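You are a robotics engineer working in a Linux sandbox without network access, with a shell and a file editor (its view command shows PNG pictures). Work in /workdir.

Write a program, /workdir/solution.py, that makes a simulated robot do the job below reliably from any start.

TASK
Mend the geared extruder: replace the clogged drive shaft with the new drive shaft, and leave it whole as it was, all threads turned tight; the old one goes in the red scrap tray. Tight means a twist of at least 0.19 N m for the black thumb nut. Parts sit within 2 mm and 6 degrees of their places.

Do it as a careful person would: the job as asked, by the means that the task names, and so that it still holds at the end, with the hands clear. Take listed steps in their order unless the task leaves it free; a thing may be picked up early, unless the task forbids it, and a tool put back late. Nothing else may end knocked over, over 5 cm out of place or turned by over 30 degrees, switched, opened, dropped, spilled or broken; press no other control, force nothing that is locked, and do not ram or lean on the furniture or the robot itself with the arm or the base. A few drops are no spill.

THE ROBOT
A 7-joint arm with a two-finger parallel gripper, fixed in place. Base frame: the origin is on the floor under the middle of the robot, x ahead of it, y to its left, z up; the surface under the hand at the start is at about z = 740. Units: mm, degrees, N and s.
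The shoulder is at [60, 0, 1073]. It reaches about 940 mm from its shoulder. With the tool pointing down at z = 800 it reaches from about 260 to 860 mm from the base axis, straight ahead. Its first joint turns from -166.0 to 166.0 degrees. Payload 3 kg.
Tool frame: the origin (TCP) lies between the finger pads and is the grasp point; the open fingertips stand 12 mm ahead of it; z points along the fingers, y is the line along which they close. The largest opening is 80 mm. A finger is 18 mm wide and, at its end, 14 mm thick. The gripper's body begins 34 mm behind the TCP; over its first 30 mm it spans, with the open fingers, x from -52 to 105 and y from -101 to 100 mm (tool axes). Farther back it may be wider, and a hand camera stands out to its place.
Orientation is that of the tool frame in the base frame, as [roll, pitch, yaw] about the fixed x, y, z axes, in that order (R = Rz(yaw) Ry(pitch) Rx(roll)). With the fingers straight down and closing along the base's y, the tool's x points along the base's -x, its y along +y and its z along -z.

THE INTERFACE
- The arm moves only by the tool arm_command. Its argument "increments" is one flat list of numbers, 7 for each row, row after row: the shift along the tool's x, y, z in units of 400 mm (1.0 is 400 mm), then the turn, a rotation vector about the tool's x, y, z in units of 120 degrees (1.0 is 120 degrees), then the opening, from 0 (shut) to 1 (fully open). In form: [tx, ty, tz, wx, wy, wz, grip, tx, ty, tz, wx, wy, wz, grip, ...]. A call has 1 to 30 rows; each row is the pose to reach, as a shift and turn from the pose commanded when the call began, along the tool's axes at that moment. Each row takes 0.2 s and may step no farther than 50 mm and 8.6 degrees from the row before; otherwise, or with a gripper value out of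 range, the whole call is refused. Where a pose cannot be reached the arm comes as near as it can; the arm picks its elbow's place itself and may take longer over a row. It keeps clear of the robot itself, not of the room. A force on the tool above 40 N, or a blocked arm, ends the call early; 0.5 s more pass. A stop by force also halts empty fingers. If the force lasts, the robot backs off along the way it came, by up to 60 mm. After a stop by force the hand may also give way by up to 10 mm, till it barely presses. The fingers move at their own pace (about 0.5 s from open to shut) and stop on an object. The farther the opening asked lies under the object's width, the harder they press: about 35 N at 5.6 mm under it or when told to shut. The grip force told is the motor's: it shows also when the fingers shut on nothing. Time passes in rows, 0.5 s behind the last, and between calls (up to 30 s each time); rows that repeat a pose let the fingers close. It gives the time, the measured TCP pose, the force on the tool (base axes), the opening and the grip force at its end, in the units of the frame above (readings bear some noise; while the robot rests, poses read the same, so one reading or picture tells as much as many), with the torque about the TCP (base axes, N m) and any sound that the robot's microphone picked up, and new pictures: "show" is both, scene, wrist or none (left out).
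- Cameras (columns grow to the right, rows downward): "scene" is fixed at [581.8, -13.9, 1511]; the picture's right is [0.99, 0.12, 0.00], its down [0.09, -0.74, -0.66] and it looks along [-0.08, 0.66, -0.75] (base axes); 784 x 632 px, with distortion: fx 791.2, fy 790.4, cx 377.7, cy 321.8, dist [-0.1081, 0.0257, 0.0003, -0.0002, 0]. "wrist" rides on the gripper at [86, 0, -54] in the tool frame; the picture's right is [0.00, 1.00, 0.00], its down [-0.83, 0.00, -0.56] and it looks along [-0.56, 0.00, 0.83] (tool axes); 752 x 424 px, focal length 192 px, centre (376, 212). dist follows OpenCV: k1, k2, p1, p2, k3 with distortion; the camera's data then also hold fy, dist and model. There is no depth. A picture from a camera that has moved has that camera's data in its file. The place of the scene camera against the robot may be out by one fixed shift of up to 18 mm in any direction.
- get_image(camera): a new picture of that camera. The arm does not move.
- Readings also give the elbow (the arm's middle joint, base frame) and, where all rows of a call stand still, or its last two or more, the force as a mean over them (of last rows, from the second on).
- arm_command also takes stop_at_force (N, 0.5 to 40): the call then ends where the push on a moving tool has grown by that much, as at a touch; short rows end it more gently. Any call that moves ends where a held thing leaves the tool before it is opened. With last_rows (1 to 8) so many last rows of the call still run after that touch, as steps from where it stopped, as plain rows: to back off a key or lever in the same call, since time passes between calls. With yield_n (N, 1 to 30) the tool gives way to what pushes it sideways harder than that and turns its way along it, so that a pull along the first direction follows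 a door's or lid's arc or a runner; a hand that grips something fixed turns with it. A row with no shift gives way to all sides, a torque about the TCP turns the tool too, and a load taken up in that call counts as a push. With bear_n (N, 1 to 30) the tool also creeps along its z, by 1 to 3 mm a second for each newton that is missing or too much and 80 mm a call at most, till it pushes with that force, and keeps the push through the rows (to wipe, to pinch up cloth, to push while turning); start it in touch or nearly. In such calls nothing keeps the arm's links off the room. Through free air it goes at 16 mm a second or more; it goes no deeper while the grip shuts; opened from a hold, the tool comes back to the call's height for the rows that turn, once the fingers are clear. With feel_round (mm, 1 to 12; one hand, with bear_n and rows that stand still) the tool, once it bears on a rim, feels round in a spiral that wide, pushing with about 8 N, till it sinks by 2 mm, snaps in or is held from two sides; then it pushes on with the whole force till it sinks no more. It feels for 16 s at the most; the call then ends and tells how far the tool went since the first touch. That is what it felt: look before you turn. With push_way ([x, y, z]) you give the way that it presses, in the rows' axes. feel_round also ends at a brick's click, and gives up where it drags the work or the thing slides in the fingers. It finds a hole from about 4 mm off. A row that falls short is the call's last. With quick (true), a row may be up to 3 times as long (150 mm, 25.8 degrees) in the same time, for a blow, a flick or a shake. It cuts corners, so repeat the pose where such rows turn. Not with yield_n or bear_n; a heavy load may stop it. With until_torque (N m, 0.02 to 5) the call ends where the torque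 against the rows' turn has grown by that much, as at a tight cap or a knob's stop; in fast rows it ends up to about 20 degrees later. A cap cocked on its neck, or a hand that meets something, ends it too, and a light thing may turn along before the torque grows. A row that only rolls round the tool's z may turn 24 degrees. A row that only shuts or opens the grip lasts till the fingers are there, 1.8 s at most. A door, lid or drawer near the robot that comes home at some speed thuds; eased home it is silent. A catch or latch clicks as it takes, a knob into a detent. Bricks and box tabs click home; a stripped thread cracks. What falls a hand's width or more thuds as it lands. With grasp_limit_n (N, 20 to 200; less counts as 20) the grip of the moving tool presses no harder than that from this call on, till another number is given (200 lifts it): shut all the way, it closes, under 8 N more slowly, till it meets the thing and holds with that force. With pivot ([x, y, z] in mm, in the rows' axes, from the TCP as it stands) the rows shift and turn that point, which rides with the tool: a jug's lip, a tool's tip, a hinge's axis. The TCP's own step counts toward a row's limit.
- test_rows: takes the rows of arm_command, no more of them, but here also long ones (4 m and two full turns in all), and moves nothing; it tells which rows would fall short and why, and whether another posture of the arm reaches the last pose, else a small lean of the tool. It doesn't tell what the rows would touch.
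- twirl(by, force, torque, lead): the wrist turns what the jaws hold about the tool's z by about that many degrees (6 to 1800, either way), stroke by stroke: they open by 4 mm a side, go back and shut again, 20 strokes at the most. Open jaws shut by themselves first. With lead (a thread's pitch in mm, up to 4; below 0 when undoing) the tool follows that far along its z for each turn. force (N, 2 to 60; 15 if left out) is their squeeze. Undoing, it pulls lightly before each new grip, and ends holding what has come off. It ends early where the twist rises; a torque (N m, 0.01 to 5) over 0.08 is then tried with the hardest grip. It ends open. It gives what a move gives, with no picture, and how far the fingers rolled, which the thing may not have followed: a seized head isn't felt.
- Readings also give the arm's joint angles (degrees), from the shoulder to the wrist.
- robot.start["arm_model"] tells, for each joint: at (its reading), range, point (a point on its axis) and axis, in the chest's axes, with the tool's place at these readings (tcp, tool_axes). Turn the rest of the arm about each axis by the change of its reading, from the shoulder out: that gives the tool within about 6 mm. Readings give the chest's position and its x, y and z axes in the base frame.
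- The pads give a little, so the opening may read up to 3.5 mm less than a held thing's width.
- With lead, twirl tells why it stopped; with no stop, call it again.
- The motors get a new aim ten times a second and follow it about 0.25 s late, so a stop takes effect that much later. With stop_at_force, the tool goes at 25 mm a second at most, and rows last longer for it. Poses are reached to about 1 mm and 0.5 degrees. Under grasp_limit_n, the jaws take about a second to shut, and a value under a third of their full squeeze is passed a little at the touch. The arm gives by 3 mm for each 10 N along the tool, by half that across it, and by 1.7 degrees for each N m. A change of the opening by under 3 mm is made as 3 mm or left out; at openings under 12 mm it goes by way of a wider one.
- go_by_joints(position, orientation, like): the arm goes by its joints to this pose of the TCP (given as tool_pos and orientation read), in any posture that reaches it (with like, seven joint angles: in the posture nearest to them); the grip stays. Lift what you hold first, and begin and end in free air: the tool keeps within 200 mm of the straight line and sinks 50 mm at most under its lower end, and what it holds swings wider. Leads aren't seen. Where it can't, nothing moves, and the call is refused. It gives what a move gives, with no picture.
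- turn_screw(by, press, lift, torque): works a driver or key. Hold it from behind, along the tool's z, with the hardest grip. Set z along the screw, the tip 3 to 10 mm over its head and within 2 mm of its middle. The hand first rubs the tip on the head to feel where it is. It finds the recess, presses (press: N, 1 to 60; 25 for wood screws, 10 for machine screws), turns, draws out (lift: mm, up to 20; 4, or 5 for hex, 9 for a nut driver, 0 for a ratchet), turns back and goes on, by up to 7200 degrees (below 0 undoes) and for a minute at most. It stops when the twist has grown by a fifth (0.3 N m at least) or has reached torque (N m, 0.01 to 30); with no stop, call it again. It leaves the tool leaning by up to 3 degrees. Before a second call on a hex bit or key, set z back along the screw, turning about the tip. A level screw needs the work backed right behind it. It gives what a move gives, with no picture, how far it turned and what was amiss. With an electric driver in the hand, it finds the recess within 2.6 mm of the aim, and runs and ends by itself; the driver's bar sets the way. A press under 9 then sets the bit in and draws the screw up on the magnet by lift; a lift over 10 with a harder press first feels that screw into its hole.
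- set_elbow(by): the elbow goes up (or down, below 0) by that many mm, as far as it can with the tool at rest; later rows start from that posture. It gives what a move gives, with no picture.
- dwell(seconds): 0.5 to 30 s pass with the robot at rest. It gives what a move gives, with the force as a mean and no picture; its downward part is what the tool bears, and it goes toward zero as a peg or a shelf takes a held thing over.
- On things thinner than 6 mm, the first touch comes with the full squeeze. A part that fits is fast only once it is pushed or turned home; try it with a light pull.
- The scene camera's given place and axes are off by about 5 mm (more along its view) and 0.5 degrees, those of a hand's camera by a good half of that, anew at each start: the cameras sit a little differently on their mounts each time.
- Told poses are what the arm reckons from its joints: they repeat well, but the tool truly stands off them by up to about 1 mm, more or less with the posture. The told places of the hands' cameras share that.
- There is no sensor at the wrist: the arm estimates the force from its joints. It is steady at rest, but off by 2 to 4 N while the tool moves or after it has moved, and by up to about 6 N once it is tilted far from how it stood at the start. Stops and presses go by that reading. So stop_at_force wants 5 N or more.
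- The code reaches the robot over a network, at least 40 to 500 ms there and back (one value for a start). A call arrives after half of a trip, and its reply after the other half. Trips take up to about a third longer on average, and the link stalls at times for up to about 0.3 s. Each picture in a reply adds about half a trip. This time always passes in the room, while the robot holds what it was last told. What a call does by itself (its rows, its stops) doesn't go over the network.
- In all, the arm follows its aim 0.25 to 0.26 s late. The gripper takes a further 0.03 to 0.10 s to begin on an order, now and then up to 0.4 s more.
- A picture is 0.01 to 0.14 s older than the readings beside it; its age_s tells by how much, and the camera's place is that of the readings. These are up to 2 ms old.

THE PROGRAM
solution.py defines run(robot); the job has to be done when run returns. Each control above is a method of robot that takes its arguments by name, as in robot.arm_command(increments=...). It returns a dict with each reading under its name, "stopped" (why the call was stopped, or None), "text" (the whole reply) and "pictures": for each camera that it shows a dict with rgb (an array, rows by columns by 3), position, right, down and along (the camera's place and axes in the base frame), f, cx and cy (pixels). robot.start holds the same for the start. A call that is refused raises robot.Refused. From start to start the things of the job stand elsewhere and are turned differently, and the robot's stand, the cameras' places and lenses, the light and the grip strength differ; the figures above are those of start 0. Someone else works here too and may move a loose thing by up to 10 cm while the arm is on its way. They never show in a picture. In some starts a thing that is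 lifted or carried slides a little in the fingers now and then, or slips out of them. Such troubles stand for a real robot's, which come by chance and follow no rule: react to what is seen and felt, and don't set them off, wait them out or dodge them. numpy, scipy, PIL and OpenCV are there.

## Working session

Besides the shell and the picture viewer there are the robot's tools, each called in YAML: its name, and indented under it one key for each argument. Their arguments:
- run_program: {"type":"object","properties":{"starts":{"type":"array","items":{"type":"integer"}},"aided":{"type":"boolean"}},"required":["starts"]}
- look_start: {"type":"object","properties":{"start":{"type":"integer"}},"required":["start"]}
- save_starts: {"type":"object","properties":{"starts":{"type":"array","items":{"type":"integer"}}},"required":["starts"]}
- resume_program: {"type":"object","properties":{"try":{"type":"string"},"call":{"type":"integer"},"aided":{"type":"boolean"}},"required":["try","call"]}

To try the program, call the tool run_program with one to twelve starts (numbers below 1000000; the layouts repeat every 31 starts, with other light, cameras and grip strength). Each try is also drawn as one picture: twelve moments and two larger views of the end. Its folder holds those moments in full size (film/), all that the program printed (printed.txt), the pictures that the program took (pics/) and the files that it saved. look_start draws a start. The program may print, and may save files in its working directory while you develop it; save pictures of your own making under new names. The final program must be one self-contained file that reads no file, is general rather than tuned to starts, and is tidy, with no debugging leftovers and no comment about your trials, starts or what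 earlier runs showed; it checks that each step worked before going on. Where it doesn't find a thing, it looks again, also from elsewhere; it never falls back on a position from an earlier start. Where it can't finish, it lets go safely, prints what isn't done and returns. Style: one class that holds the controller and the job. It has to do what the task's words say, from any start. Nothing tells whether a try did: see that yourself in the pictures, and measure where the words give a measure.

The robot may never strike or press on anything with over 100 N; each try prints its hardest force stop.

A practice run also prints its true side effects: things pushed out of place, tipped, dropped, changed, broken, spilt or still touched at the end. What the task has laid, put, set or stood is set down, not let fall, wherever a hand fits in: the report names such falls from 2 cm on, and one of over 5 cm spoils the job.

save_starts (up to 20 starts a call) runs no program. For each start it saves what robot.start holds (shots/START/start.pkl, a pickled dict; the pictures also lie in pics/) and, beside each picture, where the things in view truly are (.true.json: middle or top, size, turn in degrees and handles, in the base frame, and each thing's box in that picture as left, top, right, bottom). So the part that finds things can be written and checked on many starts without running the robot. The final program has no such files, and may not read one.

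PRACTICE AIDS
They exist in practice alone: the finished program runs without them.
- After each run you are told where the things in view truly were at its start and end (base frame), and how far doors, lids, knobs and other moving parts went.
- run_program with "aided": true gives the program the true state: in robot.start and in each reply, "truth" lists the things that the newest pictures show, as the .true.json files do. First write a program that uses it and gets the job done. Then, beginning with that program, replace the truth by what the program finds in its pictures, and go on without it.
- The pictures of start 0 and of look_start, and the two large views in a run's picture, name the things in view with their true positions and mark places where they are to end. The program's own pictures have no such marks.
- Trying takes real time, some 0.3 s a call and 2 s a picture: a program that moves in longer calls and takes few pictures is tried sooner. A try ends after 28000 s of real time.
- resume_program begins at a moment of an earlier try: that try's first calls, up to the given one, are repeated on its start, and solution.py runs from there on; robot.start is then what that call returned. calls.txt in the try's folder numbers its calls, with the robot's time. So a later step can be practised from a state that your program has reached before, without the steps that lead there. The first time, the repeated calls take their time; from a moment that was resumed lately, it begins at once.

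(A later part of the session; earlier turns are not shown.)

run_program:
  starts: [81,82,83,84,85,86]
  aided: true

```text
start 81: the program ran to its end; ended at 1220 s after 251 calls; force stops 0; side effects: none; picture: runs/053_start81/film.png
truly, at the start (base frame, mm): idler bearing middle [0.0, 668.0, 775.0], turned 0.0 degrees; new drive shaft middle [-130.0, 589.0, 775.0], turned 9.0 degrees; green bearing cover middle [0.0, 690.0, 791.0], turned 0.0 degrees; small white gear middle [0.0, 731.0, 807.0], turned 90.0 degrees; big white gear middle [0.0, 690.0, 808.0], turned 0.0 degrees; black thumb nut middle [-62.0, 690.0, 803.0], turned 0.0 degrees; black thumb nut middle [62.0, 690.0, 803.0], turned 0.0 degrees; clogged drive shaft middle [0.0, 690.0, 790.0], turned 0.0 degrees; red scrap tray top [205.0, 705.0, 744.0], turned 0.0 degrees
truly, at the end (base frame, mm): idler bearing middle [0.0, 668.0, 775.0], turned 0.0 degrees; new drive shaft middle [0.0, 690.0, 790.0], turned -1.0 degrees; green bearing cover middle [-1.0, 690.0, 791.0], turned 0.0 degrees; small white gear middle [0.0, 731.0, 807.0], turned 90.0 degrees; big white gear middle [0.0, 691.0, 808.0], turned 0.0 degrees; black thumb nut middle [-62.0, 690.0, 803.0], turned -102.0 degrees; black thumb nut middle [62.0, 690.0, 803.0], turned 137.0 degrees; clogged drive shaft middle [204.0, 699.0, 753.0], turned -1.0 degrees; red scrap tray top [205.0, 705.0, 744.0], turned 0.0 degrees; orange shaft holder middle [-170.0, 705.0, 747.0], turned 0.0 degrees; leaflet middle [-26.0, 938.0, 873.0], turned -7.0 degrees; red scrap tray middle [205.0, 705.0, 754.0], turned 0.0 degrees; narrow terminal block middle [-326.0, 690.0, 754.0], turned 0.0 degrees; wide terminal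 block middle [-360.0, 690.0, 754.0], turned 0.0 degrees; white thumb nut middle [-345.0, 785.0, 747.0], turned 0.0 degrees; white plug holder middle [-380.0, 690.0, 745.0], turned 0.0 degrees
truly, parts that move: brown pizza box inner wall turns from 90 (shut) to 0 (open) degrees: 0 at the start, 0 to 0 on the way, 0 at the end; brown pizza box wall top turns from 90 (shut) to 0 (open) degrees: -0 at the start, -0 to -0 on the way, -0 at the end; brown pizza box right front ear turns from 90 (shut) to 0 (open) degrees: -0 at the start, -0 to -0 on the way, -0 at the end; brown pizza box left front ear turns from 90 (shut) to 0 (open) degrees: -0 at the start, -0 to -0 on the way, -0 at the end; brown pizza box front wall turns from 90 (shut) to 0 (open) degrees: -0 at the start, -0 to -0 on the way, -0 at the end
The extruder is mended.
t 1220.0 calls 251 cpu 67

start 82: the program ran to its end; ended at 1160 s after 268 calls; force stops 0; side effects: none; picture: runs/053_start82/film.png
truly, at the start (base frame, mm): idler bearing middle [50.0, 668.0, 775.0], turned 0.0 degrees; new drive shaft middle [6.0, 558.0, 775.0], turned 6.0 degrees; green bearing cover middle [50.0, 690.0, 791.0], turned 0.0 degrees; small white gear middle [50.0, 731.0, 807.0], turned 90.0 degrees; big white gear middle [50.0, 690.0, 808.0], turned 0.0 degrees; black thumb nut middle [-12.0, 690.0, 803.0], turned 0.0 degrees; black thumb nut middle [112.0, 690.0, 803.0], turned 0.0 degrees; clogged drive shaft middle [50.0, 690.0, 790.0], turned 0.0 degrees; red scrap tray top [255.0, 705.0, 744.0], turned 0.0 degrees
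truly, at the end (base frame, mm): idler bearing middle [50.0, 668.0, 775.0], turned 0.0 degrees; new drive shaft middle [50.0, 690.0, 790.0], turned -4.0 degrees; green bearing cover middle [50.0, 691.0, 791.0], turned 0.0 degrees; small white gear middle [50.0, 731.0, 807.0], turned 90.0 degrees; big white gear middle [50.0, 691.0, 808.0], turned 0.0 degrees; black thumb nut middle [-12.0, 690.0, 803.0], turned -130.0 degrees; black thumb nut middle [112.0, 690.0, 803.0], turned 141.0 degrees; clogged drive shaft middle [256.0, 695.0, 753.0], turned 0.0 degrees; red scrap tray top [255.0, 705.0, 744.0], turned 0.0 degrees; orange shaft holder middle [-120.0, 705.0, 747.0], turned 0.0 degrees; leaflet middle [55.0, 949.0, 873.0], turned 0.0 degrees; red scrap tray middle [255.0, 705.0, 754.0], turned 0.0 degrees; narrow terminal block middle [-276.0, 690.0, 754.0], turned 0.0 degrees; wide terminal block middle [-310.0, 690.0, 754.0], turned 0.0 degrees; white thumb nut middle [-295.0, 785.0, 747.0], turned 0.0 degrees; white plug holder middle [-330.0, 690.0, 745.0], turned 0.0 degrees
truly, parts that move: brown pizza box inner wall turns from 90 (shut) to 0 (open) degrees: 0 at the start, 0 to 0 on the way, 0 at the end; brown pizza box wall top turns from 90 (shut) to 0 (open) degrees: -0 at the start, -0 to -0 on the way, -0 at the end; brown pizza box left front ear turns from 90 (shut) to 0 (open) degrees: -0 at the start, -0 to -0 on the way, -0 at the end; brown pizza box front wall turns from 90 (shut) to 0 (open) degrees: -0 at the start, -0 to -0 on the way, -0 at the end; brown pizza box right front ear turns from 90 (shut) to 0 (open) degrees: -0 at the start, -0 to -0 on the way, -0 at the end
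The extruder is mended.
t 1159.8 calls 268 cpu 59

start 83: the program ran to its end; ended at 1153 s after 262 calls; force stops 0; side effects: none; picture: runs/053_start83/film.png
truly, at the start (base frame, mm): idler bearing middle [0.0, 718.0, 775.0], turned 0.0 degrees; new drive shaft middle [-43.0, 607.0, 775.0], turned 71.0 degrees; green bearing cover middle [0.0, 740.0, 791.0], turned 0.0 degrees; small white gear middle [0.0, 781.0, 807.0], turned 90.0 degrees; big white gear middle [0.0, 740.0, 808.0], turned 0.0 degrees; black thumb nut middle [-62.0, 740.0, 803.0], turned 0.0 degrees; black thumb nut middle [62.0, 740.0, 803.0], turned 0.0 degrees; red scrap tray top [205.0, 755.0, 744.0], turned 0.0 degrees
truly, at the end (base frame, mm): idler bearing middle [0.0, 718.0, 775.0], turned 0.0 degrees; new drive shaft middle [0.0, 740.0, 790.0], turned 60.0 degrees; green bearing cover middle [0.0, 740.0, 791.0], turned 0.0 degrees; small white gear middle [0.0, 781.0, 807.0], turned 82.0 degrees; big white gear middle [0.0, 741.0, 808.0], turned 0.0 degrees; black thumb nut middle [-62.0, 740.0, 803.0], turned 139.0 degrees; black thumb nut middle [62.0, 740.0, 803.0], turned 140.0 degrees; clogged drive shaft middle [203.0, 748.0, 753.0], turned 0.0 degrees; red scrap tray top [205.0, 755.0, 744.0], turned 0.0 degrees; orange shaft holder middle [-170.0, 755.0, 747.0], turned 0.0 degrees; leaflet middle [-2.0, 999.0, 873.0], turned -18.0 degrees; red scrap tray middle [205.0, 755.0, 754.0], turned 0.0 degrees; narrow terminal block middle [-326.0, 740.0, 754.0], turned 0.0 degrees; wide terminal block middle [-360.0, 740.0, 754.0], turned 0.0 degrees; white thumb nut middle [-345.0, 835.0, 747.0], turned 0.0 degrees; white plug holder middle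 [-380.0, 740.0, 745.0], turned 0.0 degrees
truly, parts that move: brown pizza box inner wall turns from 90 (shut) to 0 (open) degrees: 0 at the start, 0 to 0 on the way, 0 at the end; brown pizza box wall top turns from 90 (shut) to 0 (open) degrees: -0 at the start, -0 to -0 on the way, -0 at the end; brown pizza box right front ear turns from 90 (shut) to 0 (open) degrees: -0 at the start, -0 to -0 on the way, -0 at the end; brown pizza box left front ear turns from 90 (shut) to 0 (open) degrees: -0 at the start, -0 to -0 on the way, -0 at the end; brown pizza box front wall turns from 90 (shut) to 0 (open) degrees: -0 at the start, -0 to -0 on the way, -0 at the end
The extruder is mended.
t 1153.1 calls 262 cpu 58

start 84: the program ran to its end; ended at 1095 s after 244 calls; force stops 0; side effects: none; picture: runs/053_start84/film.png
truly, at the start (base frame, mm): idler bearing middle [543.0, 543.0, 775.0], turned -45.0 degrees; new drive shaft middle [411.0, 569.0, 775.0], turned -89.0 degrees; green bearing cover middle [559.0, 559.0, 791.0], turned -45.0 degrees; small white gear middle [587.0, 587.0, 807.0], turned 45.0 degrees; big white gear middle [559.0, 559.0, 808.0], turned -45.0 degrees; black thumb nut middle [515.0, 602.0, 803.0], turned -45.0 degrees; black thumb nut middle [602.0, 515.0, 803.0], turned -45.0 degrees; clogged drive shaft middle [559.0, 559.0, 790.0], turned -45.0 degrees; red scrap tray top [714.0, 424.0, 744.0], turned -45.0 degrees; brown pizza box right front ear middle [734.0, 120.0, 741.0], turned to -0.0 degrees (shut 90.0, open 0.0)
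truly, at the end (base frame, mm): idler bearing middle [543.0, 543.0, 775.0], turned -45.0 degrees; new drive shaft middle [559.0, 559.0, 790.0], turned -109.0 degrees; green bearing cover middle [559.0, 559.0, 791.0], turned -45.0 degrees; small white gear middle [587.0, 587.0, 807.0], turned 45.0 degrees; big white gear middle [559.0, 559.0, 808.0], turned -46.0 degrees; black thumb nut middle [515.0, 602.0, 803.0], turned -148.0 degrees; black thumb nut middle [602.0, 515.0, 803.0], turned 94.0 degrees; clogged drive shaft middle [708.0, 415.0, 753.0], turned -45.0 degrees; red scrap tray top [715.0, 425.0, 744.0], turned -45.0 degrees; orange shaft holder middle [449.0, 689.0, 747.0], turned -45.0 degrees; red scrap tray middle [715.0, 425.0, 754.0], turned -45.0 degrees; leaflet middle [652.0, 819.0, 873.0], turned -53.0 degrees; narrow terminal block middle [328.0, 789.0, 754.0], turned -45.0 degrees; wide terminal block middle [304.0, 813.0, 754.0], turned -45.0 degrees; white thumb nut middle [382.0, 870.0, 747.0], turned -45.0 degrees; white plug holder middle [290.0, 827.0, 745.0], turned -45.0 degrees
truly, parts that move: brown pizza box right front ear turns from 90 (shut) to 0 (open) degrees: -0 at the start, -0 to -0 on the way, -0 at the end; brown pizza box inner wall turns from 90 (shut) to 0 (open) degrees: 0 at the start, 0 to 0 on the way, 0 at the end; brown pizza box wall top turns from 90 (shut) to 0 (open) degrees: -0 at the start, -0 to -0 on the way, -0 at the end; brown pizza box left front ear turns from 90 (shut) to 0 (open) degrees: -0 at the start, -0 to -0 on the way, -0 at the end; brown pizza box front wall turns from 90 (shut) to 0 (open) degrees: -0 at the start, -0 to -0 on the way, -0 at the end; brown pizza box left side turns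 from 90 (shut) to 0 (open) degrees: 0 at the start, 0 to 0 on the way, 0 at the end
The extruder is mended.
t 1094.7 calls 244 cpu 54

start 85: the program ran to its end; ended at 1170 s after 262 calls; force stops 0; side effects: none; picture: runs/053_start85/film.png
truly, at the start (base frame, mm): idler bearing middle [543.0, 543.0, 775.0], turned -45.0 degrees; new drive shaft middle [661.0, 583.0, 775.0], turned 133.0 degrees; green bearing cover middle [559.0, 559.0, 791.0], turned -45.0 degrees; small white gear middle [587.0, 587.0, 807.0], turned 45.0 degrees; big white gear middle [559.0, 559.0, 808.0], turned -45.0 degrees; black thumb nut middle [515.0, 602.0, 803.0], turned -45.0 degrees; black thumb nut middle [602.0, 515.0, 803.0], turned -45.0 degrees; clogged drive shaft middle [559.0, 559.0, 790.0], turned -45.0 degrees; red scrap tray top [714.0, 424.0, 744.0], turned -45.0 degrees
truly, at the end (base frame, mm): idler bearing middle [543.0, 543.0, 775.0], turned -45.0 degrees; new drive shaft middle [559.0, 559.0, 790.0], turned 134.0 degrees; green bearing cover middle [559.0, 559.0, 791.0], turned -45.0 degrees; small white gear middle [587.0, 587.0, 807.0], turned 45.0 degrees; big white gear middle [559.0, 559.0, 808.0], turned -45.0 degrees; black thumb nut middle [515.0, 602.0, 803.0], turned 68.0 degrees; black thumb nut middle [602.0, 515.0, 803.0], turned -85.0 degrees; clogged drive shaft middle [709.0, 420.0, 753.0], turned -46.0 degrees; red scrap tray top [715.0, 425.0, 744.0], turned -45.0 degrees; orange shaft holder middle [449.0, 689.0, 747.0], turned -45.0 degrees; leaflet middle [658.0, 784.0, 873.0], turned -44.0 degrees; red scrap tray middle [715.0, 425.0, 754.0], turned -45.0 degrees; narrow terminal block middle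 [328.0, 789.0, 754.0], turned -45.0 degrees; wide terminal block middle [304.0, 813.0, 754.0], turned -45.0 degrees; white thumb nut middle [382.0, 870.0, 747.0], turned -45.0 degrees; white plug holder middle [290.0, 827.0, 745.0], turned -45.0 degrees
truly, parts that move: brown pizza box inner wall turns from 90 (shut) to 0 (open) degrees: 0 at the start, 0 to 0 on the way, 0 at the end; brown pizza box wall top turns from 90 (shut) to 0 (open) degrees: -0 at the start, -0 to -0 on the way, -0 at the end; brown pizza box left front ear turns from 90 (shut) to 0 (open) degrees: -0 at the start, -0 to -0 on the way, -0 at the end; brown pizza box front wall turns from 90 (shut) to 0 (open) degrees: -0 at the start, -0 to -0 on the way, -0 at the end; brown pizza box right front ear turns from 90 (shut) to 0 (open) degrees: -0 at the start, -0 to -0 on the way, -0 at the end
Mishap: the left thumb nut slipped out of the fingers.
The extruder is mended.
t 1169.7 calls 262 cpu 56

start 86: the program ran to its end; ended at 1187 s after 275 calls; force stops 0; side effects: none; picture: runs/053_start86/film.png
truly, at the start (base frame, mm): idler bearing middle [50.0, 618.0, 775.0], turned 0.0 degrees; new drive shaft middle [179.0, 507.0, 775.0], turned -100.0 degrees; green bearing cover middle [50.0, 640.0, 791.0], turned 0.0 degrees; small white gear middle [50.0, 681.0, 807.0], turned 90.0 degrees; big white gear middle [50.0, 640.0, 808.0], turned 0.0 degrees; black thumb nut middle [-12.0, 640.0, 803.0], turned 0.0 degrees; black thumb nut middle [112.0, 640.0, 803.0], turned 0.0 degrees; clogged drive shaft middle [50.0, 640.0, 790.0], turned 0.0 degrees; red scrap tray top [255.0, 655.0, 744.0], turned 0.0 degrees; brown pizza box right front ear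 middle [484.0, 454.0, 741.0], turned to -0.0 degrees (shut 90.0, open 0.0); brown pizza box inner wall middle [430.0, 560.0, 741.0], turned to 0.0 degrees (shut 90.0, open 0.0)
truly, at the end (base frame, mm): idler bearing middle [50.0, 618.0, 775.0], turned 0.0 degrees; new drive shaft middle [50.0, 640.0, 790.0], turned -60.0 degrees; green bearing cover middle [50.0, 640.0, 791.0], turned 0.0 degrees; small white gear middle [50.0, 681.0, 807.0], turned 97.0 degrees; big white gear middle [50.0, 640.0, 808.0], turned 0.0 degrees; black thumb nut middle [-12.0, 640.0, 803.0], turned 141.0 degrees; black thumb nut middle [112.0, 640.0, 803.0], turned 139.0 degrees; clogged drive shaft middle [254.0, 643.0, 753.0], turned -1.0 degrees; red scrap tray top [255.0, 655.0, 744.0], turned 0.0 degrees; orange shaft holder middle [-120.0, 655.0, 747.0], turned 0.0 degrees; red scrap tray middle [255.0, 655.0, 754.0], turned 0.0 degrees; leaflet middle [-31.0, 945.0, 873.0], turned -7.0 degrees; narrow terminal block middle [-276.0, 640.0, 754.0], turned 0.0 degrees; wide terminal block middle [-310.0, 640.0, 754.0], turned 0.0 degrees; white thumb nut middle [-295.0, 735.0, 747.0], turned 0.0 degrees; white plug holder middle [-330.0, 640.0, 745.0], turned 0.0 degrees
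truly, parts that move: brown pizza box right front ear turns from 90 (shut) to 0 (open) degrees: -0 at the start, -0 to -0 on the way, -0 at the end; brown pizza box inner wall turns from 90 (shut) to 0 (open) degrees: 0 at the start, 0 to 0 on the way, 0 at the end; brown pizza box wall top turns from 90 (shut) to 0 (open) degrees: -0 at the start, -0 to -0 on the way, -0 at the end; brown pizza box left front ear turns from 90 (shut) to 0 (open) degrees: -0 at the start, -0 to -0 on the way, -0 at the end; brown pizza box front wall turns from 90 (shut) to 0 (open) degrees: -0 at the start, -0 to -0 on the way, -0 at the end
Mishap: the left thumb nut isn't where it was last seen.
The extruder is mended.
t 1186.6 calls 275 cpu 78
```

run_program:
  starts: [87,88,89,90,91,92]
  aided: true

```text
start 87: the program ran to its end; ended at 1204 s after 258 calls; force stops 0; side effects: none; picture: runs/054_start87/film.png
truly, at the start (base frame, mm): idler bearing middle [472.0, -614.0, 775.0], turned -135.0 degrees; new drive shaft middle [372.0, -576.0, 775.0], turned 1.0 degrees; green bearing cover middle [488.0, -629.0, 791.0], turned -135.0 degrees; small white gear middle [516.0, -658.0, 807.0], turned -45.0 degrees; big white gear middle [488.0, -629.0, 808.0], turned -135.0 degrees; black thumb nut middle [532.0, -586.0, 803.0], turned -135.0 degrees; black thumb nut middle [444.0, -673.0, 803.0], turned -135.0 degrees; clogged drive shaft middle [488.0, -629.0, 790.0], turned -135.0 degrees; red scrap tray top [353.0, -785.0, 744.0], turned -135.0 degrees
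truly, at the end (base frame, mm): idler bearing middle [472.0, -614.0, 775.0], turned -135.0 degrees; new drive shaft middle [488.0, -630.0, 790.0], turned -18.0 degrees; green bearing cover middle [488.0, -630.0, 791.0], turned -135.0 degrees; small white gear middle [516.0, -658.0, 807.0], turned -40.0 degrees; big white gear middle [487.0, -630.0, 808.0], turned -137.0 degrees; black thumb nut middle [532.0, -586.0, 803.0], turned 7.0 degrees; black thumb nut middle [444.0, -673.0, 803.0], turned 64.0 degrees; clogged drive shaft middle [345.0, -778.0, 753.0], turned -134.0 degrees; red scrap tray top [354.0, -786.0, 744.0], turned -135.0 degrees; orange shaft holder middle [619.0, -520.0, 747.0], turned -135.0 degrees; red scrap tray middle [354.0, -786.0, 754.0], turned -135.0 degrees; leaflet middle [689.0, -889.0, 873.0], turned -136.0 degrees; narrow terminal block middle [718.0, -399.0, 754.0], turned -135.0 degrees; wide terminal block middle [742.0, -375.0, 754.0], turned -135.0 degrees; white thumb nut middle [799.0, -453.0, 747.0], turned -135.0 degrees; white plug holder middle [757.0, -361.0, 745.0], turned -135.0 degrees
truly, parts that move: brown pizza box inner wall turns from 90 (shut) to 0 (open) degrees: 0 at the start, 0 to 0 on the way, 0 at the end; brown pizza box wall top turns from 90 (shut) to 0 (open) degrees: -0 at the start, -0 to -0 on the way, -0 at the end; brown pizza box left front ear turns from 90 (shut) to 0 (open) degrees: -0 at the start, -0 to -0 on the way, -0 at the end; brown pizza box front wall turns from 90 (shut) to 0 (open) degrees: -0 at the start, -0 to -0 on the way, -0 at the end; brown pizza box left side turns from 90 (shut) to 0 (open) degrees: 0 at the start, 0 to 0 on the way, 0 at the end; brown pizza box right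 front ear turns from 90 (shut) to 0 (open) degrees: -0 at the start, -0 to -0 on the way, -0 at the end; brown pizza box right side turns from 90 (shut) to 0 (open) degrees: 0 at the start, 0 to 0 on the way, 0 at the end
Mishap: the right thumb nut isn't where it was last seen.
The extruder is mended.
t 1203.7 calls 258 cpu 63

start 88: the program ran to its end; ended at 1144 s after 255 calls; force stops 0; side effects: none; picture: runs/054_start88/film.png
truly, at the start (base frame, mm): idler bearing middle [0.0, 718.0, 775.0], turned 0.0 degrees; new drive shaft middle [121.0, 674.0, 775.0], turned -22.0 degrees; green bearing cover middle [0.0, 740.0, 791.0], turned 0.0 degrees; small white gear middle [0.0, 781.0, 807.0], turned 90.0 degrees; big white gear middle [0.0, 740.0, 808.0], turned 0.0 degrees; black thumb nut middle [-62.0, 740.0, 803.0], turned 0.0 degrees; black thumb nut middle [62.0, 740.0, 803.0], turned 0.0 degrees; clogged drive shaft middle [0.0, 740.0, 790.0], turned 0.0 degrees; red scrap tray top [205.0, 755.0, 744.0], turned 0.0 degrees; narrow terminal block middle [-326.0, 740.0, 754.0], turned 0.0 degrees; orange shaft holder middle [-170.0, 755.0, 747.0], turned 0.0 degrees; wide terminal block middle [-360.0, 740.0, 754.0], turned 0.0 degrees; white plug holder middle [-380.0, 740.0, 745.0], turned 0.0 degrees; blue fuse middle [-398.0, 740.0, 753.0], turned 0.0 degrees; red fuse middle [-434.0, 740.0, 753.0], turned 0.0 degrees; white thumb nut middle [-345.0, 835.0, 747.0], turned 0.0 degrees
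truly, at the end (base frame, mm): idler bearing middle [0.0, 718.0, 775.0], turned 0.0 degrees; new drive shaft middle [0.0, 740.0, 790.0], turned 0.0 degrees; green bearing cover middle [-1.0, 740.0, 791.0], turned 0.0 degrees; small white gear middle [0.0, 781.0, 807.0], turned 90.0 degrees; big white gear middle [0.0, 740.0, 808.0], turned 0.0 degrees; black thumb nut middle [-62.0, 740.0, 803.0], turned 139.0 degrees; black thumb nut middle [62.0, 740.0, 803.0], turned 111.0 degrees; clogged drive shaft middle [205.0, 747.0, 753.0], turned -1.0 degrees; red scrap tray top [205.0, 755.0, 744.0], turned 0.0 degrees; orange shaft holder middle [-170.0, 755.0, 747.0], turned 0.0 degrees; red scrap tray middle [205.0, 755.0, 754.0], turned 0.0 degrees; leaflet middle [6.0, 1011.0, 873.0], turned 5.0 degrees; narrow terminal block middle [-326.0, 740.0, 754.0], turned 0.0 degrees; wide terminal block middle [-360.0, 740.0, 754.0], turned 0.0 degrees; white thumb nut middle [-345.0, 835.0, 747.0], turned 0.0 degrees; white plug holder middle [-380.0, 740.0, 745.0], turned 0.0 degrees
truly, parts that move: brown pizza box inner wall turns from 90 (shut) to 0 (open) degrees: 0 at the start, 0 to 0 on the way, 0 at the end; brown pizza box wall top turns from 90 (shut) to 0 (open) degrees: -0 at the start, -0 to -0 on the way, -0 at the end; brown pizza box left front ear turns from 90 (shut) to 0 (open) degrees: -0 at the start, -0 to -0 on the way, -0 at the end; brown pizza box front wall turns from 90 (shut) to 0 (open) degrees: -0 at the start, -0 to -0 on the way, -0 at the end; brown pizza box right front ear turns from 90 (shut) to 0 (open) degrees: -0 at the start, -0 to -0 on the way, -0 at the end; brown pizza box left side turns from 90 (shut) to 0 (open) degrees: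 0 at the start, 0 to 0 on the way, 0 at the end
Mishap: the left thumb nut isn't where it was last seen.
The extruder is mended.
t 1144.0 calls 255 cpu 56

start 89: the program ran to its end; ended at 1125 s after 250 calls; force stops 0; side effects: none; picture: runs/054_start89/film.png
truly, at the start (base frame, mm): idler bearing middle [578.0, 366.0, 775.0], turned -45.0 degrees; new drive shaft middle [423.0, 366.0, 775.0], turned -34.0 degrees; green bearing cover middle [594.0, 382.0, 791.0], turned -45.0 degrees; small white gear middle [623.0, 411.0, 807.0], turned 45.0 degrees; big white gear middle [594.0, 382.0, 808.0], turned -45.0 degrees; black thumb nut middle [550.0, 426.0, 803.0], turned -45.0 degrees; black thumb nut middle [638.0, 338.0, 803.0], turned -45.0 degrees; clogged drive shaft middle [594.0, 382.0, 790.0], turned -45.0 degrees; red scrap tray top [750.0, 247.0, 744.0], turned -45.0 degrees; red scrap tray middle [750.0, 247.0, 754.0], turned -45.0 degrees
truly, at the end (base frame, mm): idler bearing middle [578.0, 366.0, 775.0], turned -45.0 degrees; new drive shaft middle [594.0, 382.0, 790.0], turned -46.0 degrees; green bearing cover middle [594.0, 382.0, 791.0], turned -45.0 degrees; small white gear middle [623.0, 411.0, 807.0], turned 49.0 degrees; big white gear middle [594.0, 382.0, 808.0], turned -46.0 degrees; black thumb nut middle [550.0, 426.0, 803.0], turned 95.0 degrees; black thumb nut middle [638.0, 338.0, 803.0], turned 125.0 degrees; clogged drive shaft middle [743.0, 239.0, 753.0], turned -44.0 degrees; red scrap tray top [750.0, 248.0, 744.0], turned -45.0 degrees; orange shaft holder middle [484.0, 513.0, 747.0], turned -45.0 degrees; red scrap tray middle [750.0, 248.0, 754.0], turned -45.0 degrees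; leaflet middle [769.0, 586.0, 873.0], turned -59.0 degrees; narrow terminal block middle [363.0, 612.0, 754.0], turned -45.0 degrees; wide terminal block middle [339.0, 636.0, 754.0], turned -45.0 degrees; white thumb nut middle [417.0, 693.0, 747.0], turned -45.0 degrees; white plug holder middle [325.0, 651.0, 745.0], turned -45.0 degrees
truly, parts that move: brown pizza box inner wall turns from 90 (shut) to 0 (open) degrees: 0 at the start, 0 to 0 on the way, 0 at the end; brown pizza box wall top turns from 90 (shut) to 0 (open) degrees: -0 at the start, -0 to -0 on the way, -0 at the end; brown pizza box left front ear turns from 90 (shut) to 0 (open) degrees: -0 at the start, -0 to -0 on the way, -0 at the end; brown pizza box front wall turns from 90 (shut) to 0 (open) degrees: -0 at the start, -0 to -0 on the way, -0 at the end; brown pizza box right front ear turns from 90 (shut) to 0 (open) degrees: -0 at the start, -0 to -0 on the way, -0 at the end
The extruder is mended.
t 1125.4 calls 250 cpu 67

start 90: the program ran to its end; ended at 1076 s after 251 calls; force stops 0; side effects: none; picture: runs/054_start90/film.png
truly, at the start (base frame, mm): idler bearing middle [50.0, 718.0, 775.0], turned 0.0 degrees; new drive shaft middle [148.0, 603.0, 775.0], turned -67.0 degrees; green bearing cover middle [50.0, 740.0, 791.0], turned 0.0 degrees; small white gear middle [50.0, 781.0, 807.0], turned 90.0 degrees; big white gear middle [50.0, 740.0, 808.0], turned 0.0 degrees; black thumb nut middle [-12.0, 740.0, 803.0], turned 0.0 degrees; black thumb nut middle [112.0, 740.0, 803.0], turned 0.0 degrees; clogged drive shaft middle [50.0, 740.0, 790.0], turned 0.0 degrees; red scrap tray top [255.0, 755.0, 744.0], turned 0.0 degrees
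truly, at the end (base frame, mm): idler bearing middle [50.0, 718.0, 775.0], turned 0.0 degrees; new drive shaft middle [50.0, 740.0, 790.0], turned -62.0 degrees; green bearing cover middle [50.0, 741.0, 791.0], turned 0.0 degrees; small white gear middle [50.0, 781.0, 807.0], turned 90.0 degrees; big white gear middle [50.0, 741.0, 808.0], turned -1.0 degrees; black thumb nut middle [-12.0, 740.0, 803.0], turned 109.0 degrees; black thumb nut middle [112.0, 740.0, 803.0], turned 111.0 degrees; clogged drive shaft middle [253.0, 748.0, 753.0], turned -20.0 degrees; red scrap tray top [255.0, 755.0, 744.0], turned 0.0 degrees; orange shaft holder middle [-120.0, 755.0, 747.0], turned 0.0 degrees; leaflet middle [-9.0, 973.0, 873.0], turned 8.0 degrees; red scrap tray middle [255.0, 755.0, 754.0], turned 0.0 degrees; narrow terminal block middle [-276.0, 740.0, 754.0], turned 0.0 degrees; wide terminal block middle [-310.0, 740.0, 754.0], turned 0.0 degrees; white thumb nut middle [-295.0, 835.0, 747.0], turned 0.0 degrees; white plug holder middle [-330.0, 740.0, 745.0], turned 0.0 degrees
truly, parts that move: brown pizza box inner wall turns from 90 (shut) to 0 (open) degrees: 0 at the start, 0 to 0 on the way, 0 at the end; brown pizza box wall top turns from 90 (shut) to 0 (open) degrees: -0 at the start, -0 to -0 on the way, -0 at the end; brown pizza box left front ear turns from 90 (shut) to 0 (open) degrees: -0 at the start, -0 to -0 on the way, -0 at the end; brown pizza box front wall turns from 90 (shut) to 0 (open) degrees: -0 at the start, -0 to -0 on the way, -0 at the end; brown pizza box right front ear turns from 90 (shut) to 0 (open) degrees: -0 at the start, -0 to -0 on the way, -0 at the end
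The extruder is mended.
t 1075.5 calls 251 cpu 74

start 91: the program ran to its end; ended at 1156 s after 291 calls; force stops 0; side effects: none; picture: runs/054_start91/film.png
truly, at the start (base frame, mm): idler bearing middle [578.0, 366.0, 775.0], turned -45.0 degrees; new drive shaft middle [593.0, 524.0, 775.0], turned 145.0 degrees; green bearing cover middle [594.0, 382.0, 791.0], turned -45.0 degrees; small white gear middle [623.0, 411.0, 807.0], turned 45.0 degrees; big white gear middle [594.0, 382.0, 808.0], turned -45.0 degrees; black thumb nut middle [550.0, 426.0, 803.0], turned -45.0 degrees; black thumb nut middle [638.0, 338.0, 803.0], turned -45.0 degrees; clogged drive shaft middle [594.0, 382.0, 790.0], turned -45.0 degrees; red scrap tray top [750.0, 247.0, 744.0], turned -45.0 degrees
truly, at the end (base frame, mm): idler bearing middle [578.0, 366.0, 775.0], turned -45.0 degrees; new drive shaft middle [594.0, 382.0, 790.0], turned 130.0 degrees; green bearing cover middle [594.0, 382.0, 791.0], turned -45.0 degrees; small white gear middle [623.0, 410.0, 807.0], turned 45.0 degrees; big white gear middle [594.0, 382.0, 808.0], turned -46.0 degrees; black thumb nut middle [550.0, 426.0, 803.0], turned 97.0 degrees; black thumb nut middle [638.0, 338.0, 803.0], turned 124.0 degrees; clogged drive shaft middle [748.0, 242.0, 753.0], turned -43.0 degrees; red scrap tray top [750.0, 248.0, 744.0], turned -45.0 degrees; orange shaft holder middle [484.0, 513.0, 747.0], turned -45.0 degrees; leaflet middle [784.0, 534.0, 873.0], turned -40.0 degrees; red scrap tray middle [750.0, 248.0, 754.0], turned -45.0 degrees; narrow terminal block middle [363.0, 612.0, 754.0], turned -45.0 degrees; wide terminal block middle [339.0, 636.0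, 754.0], turned -45.0 degrees; white thumb nut middle [417.0, 693.0, 747.0], turned -45.0 degrees; white plug holder middle [325.0, 651.0, 745.0], turned -45.0 degrees
truly, parts that move: brown pizza box inner wall turns from 90 (shut) to 0 (open) degrees: 0 at the start, 0 to 0 on the way, 0 at the end; brown pizza box wall top turns from 90 (shut) to 0 (open) degrees: -0 at the start, -0 to -0 on the way, -0 at the end; brown pizza box right front ear turns from 90 (shut) to 0 (open) degrees: -0 at the start, -0 to -0 on the way, -0 at the end; brown pizza box left front ear turns from 90 (shut) to 0 (open) degrees: -0 at the start, -0 to -0 on the way, -0 at the end; brown pizza box front wall turns from 90 (shut) to 0 (open) degrees: -0 at the start, -0 to -0 on the way, -0 at the end
Mishap: the bearing cover isn't where it was last seen.
Mishap: no pose of the hand is both in reach and clear.
The extruder is mended.
t 1156.2 calls 291 cpu 78

start 92: the program ran to its end; ended at 1091 s after 247 calls; force stops 1, the hardest at 40 N; side effects: none; picture: runs/054_start92/film.png
truly, at the start (base frame, mm): idler bearing middle [472.0, 472.0, 775.0], turned -45.0 degrees; new drive shaft middle [576.0, 546.0, 775.0], turned 3.0 degrees; green bearing cover middle [488.0, 488.0, 791.0], turned -45.0 degrees; small white gear middle [517.0, 517.0, 807.0], turned 45.0 degrees; big white gear middle [488.0, 488.0, 808.0], turned -45.0 degrees; black thumb nut middle [444.0, 532.0, 803.0], turned -45.0 degrees; black thumb nut middle [532.0, 444.0, 803.0], turned -45.0 degrees; clogged drive shaft middle [488.0, 488.0, 790.0], turned -45.0 degrees; red scrap tray top [404.0, 426.0, 744.0], turned 61.0 degrees; brown pizza box right front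 ear middle [663.0, 50.0, 741.0], turned to -0.0 degrees (shut 90.0, open 0.0)
truly, at the end (base frame, mm): idler bearing middle [472.0, 472.0, 775.0], turned -45.0 degrees; new drive shaft middle [488.0, 488.0, 790.0], turned 15.0 degrees; green bearing cover middle [488.0, 488.0, 791.0], turned -46.0 degrees; small white gear middle [516.0, 517.0, 807.0], turned 44.0 degrees; big white gear middle [488.0, 488.0, 808.0], turned -45.0 degrees; black thumb nut middle [444.0, 532.0, 803.0], turned 95.0 degrees; black thumb nut middle [532.0, 444.0, 803.0], turned 124.0 degrees; clogged drive shaft middle [405.0, 426.0, 753.0], turned 61.0 degrees; red scrap tray top [405.0, 426.0, 744.0], turned 61.0 degrees; red scrap tray middle [405.0, 426.0, 754.0], turned 61.0 degrees; orange shaft holder middle [378.0, 619.0, 747.0], turned -45.0 degrees; leaflet middle [697.0, 686.0, 873.0], turned -46.0 degrees; narrow terminal block middle [257.0, 718.0, 754.0], turned -45.0 degrees; wide terminal block middle [233.0, 742.0, 754.0], turned -45.0 degrees; white thumb nut middle [311.0, 799.0, 747.0], turned -45.0 degrees; white plug holder middle [219.0, 757.0, 745.0], turned -45.0 degrees
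truly, parts that move: brown pizza box right front ear turns from 90 (shut) to 0 (open) degrees: -0 at the start, -0 to -0 on the way, -0 at the end; brown pizza box inner wall turns from 90 (shut) to 0 (open) degrees: 0 at the start, 0 to 0 on the way, 0 at the end; brown pizza box wall top turns from 90 (shut) to 0 (open) degrees: -0 at the start, -0 to -0 on the way, -0 at the end; brown pizza box left front ear turns from 90 (shut) to 0 (open) degrees: -0 at the start, -0 to -0 on the way, -0 at the end; brown pizza box front wall turns from 90 (shut) to 0 (open) degrees: -0 at the start, -0 to -0 on the way, -0 at the end
The extruder is mended.
t 1091.4 calls 247 cpu 86
```

```bash
cd /workdir; ls; ls runs | tail -20; grep -B8 -A6 "passed its limit" runs/054_start92/log.txt | cut -c1-260
```

```text
__pycache__
build.sh
dev
mont.py
pics
runs
shots
solution.py
src
start0
tab.py
051_start74
051_start75
052_start72
052_start76
052_start77
052_start78
052_start79
052_start80
053_start81
053_start82
053_start83
053_start84
053_start85
053_start86
054_start87
054_start88
054_start89
054_start90
054_start91
054_start92
198 t862 STEP tighten right thumb nut
199 t864    move>follow arm_c [ 62.6  -1.9 111.7] q7 4.1 F [0.3, 1.0, 0.0] op 41.3  
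200 t865    move>follow arm_c [ 62.4  -1.3 111.9] q7 5.4 F [0.6, 0.7, -0.1] op 41.3  
201 t865 CONFIRM right thumb nut [0.55, 0.55, 0.55, 0.55] [61.9 -0.6 62. ] yaw 30.7 lean 0.0 err [-2.5 -0.4  0.7] true yaw -151 tilt 0
202 t866    move>follow arm_c [ 62.4  -1.3 111.7] q7 5.4 F [0.6, 0.7, -0.1] op 41.3  
203 t870    lower>follow arm_c [61.8 -1.  76.4] q7 5.9 F [-0.7, 1.5, 0.4] op 41.3  
204 t933    attempt>tighten twirl [62.4 -0.4 71.2] q7 118.7 F [-0.2, -0.5, -0.9] op 41.3  ['fingers rolled: 1030.0']
205 t937    move>follow arm_c [62.  -0.2 73.1] q7 1.4 F [-0.4, 1.1, 1.2] op 41.3  
206 t997    attempt>tighten twirl [62.3  0.2 68.7] q7 -37.3 F [-0.7, 0.1, 0.3] op 41.0 the force on the tool passed its limit at 40 N (the readings ['fingers rolled: 850.0']
207 t1000    move>follow arm_c [61.4 -1.  73.9] q7 5.9 F [-0.7, -0.7, -0.3] op 41.0  
208 t1026    attempt>tighten twirl [62.7 -0.5 72.2] q7 69.4 F [-0.8, 0.7, -0.6] op 41.0 the twist at the wrist rose to the torque asked for ['fingers rolled: 262.0']
209 t1027    move>follow arm_c [ 63.1  -0.3 108. ] q7 69.7 F [-0.3, 1.3, -0.9] op 41.0  
210 t1027 CONFIRM right thumb nut [0.58, 0.57, 0.57, 0.55] [62.  -0.2 56. ] yaw 32.2 lean 0.0 err [-2.4 -0.   0.7] true yaw -177 tilt 0
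211 t1030    move>follow arm_c [ 61.9   0.1 108.3] q7 14.1 F [-0.5, -0.2, -0.3] op 41.0  
212 t1031    move>follow arm_c [ 62.   -0.  105.7] q7 14.2 F [-0.6, -0.5, 0.0] op 41.0  
```

```bash
cd /workdir; cat build.sh; wc -l src/*
```

```text
#!/bin/bash
# build.sh            -> the final file;  build.sh dev [experiment.py] -> with the logging hook
cd /workdir; cat src/[a-f]_*.py > solution.py
if [ "$1" = dev ]; then cat dev/hook.py >> solution.py; [ -n "$2" ] && cat "$2" >> solution.py; fi
python3 -m py_compile solution.py && wc -l solution.py
  198 src/a_geometry.py
  188 src/b_parts.py
  176 src/c_see.py
  202 src/d_move.py
  242 src/e_find.py
  343 src/f_job.py
 1349 total
```

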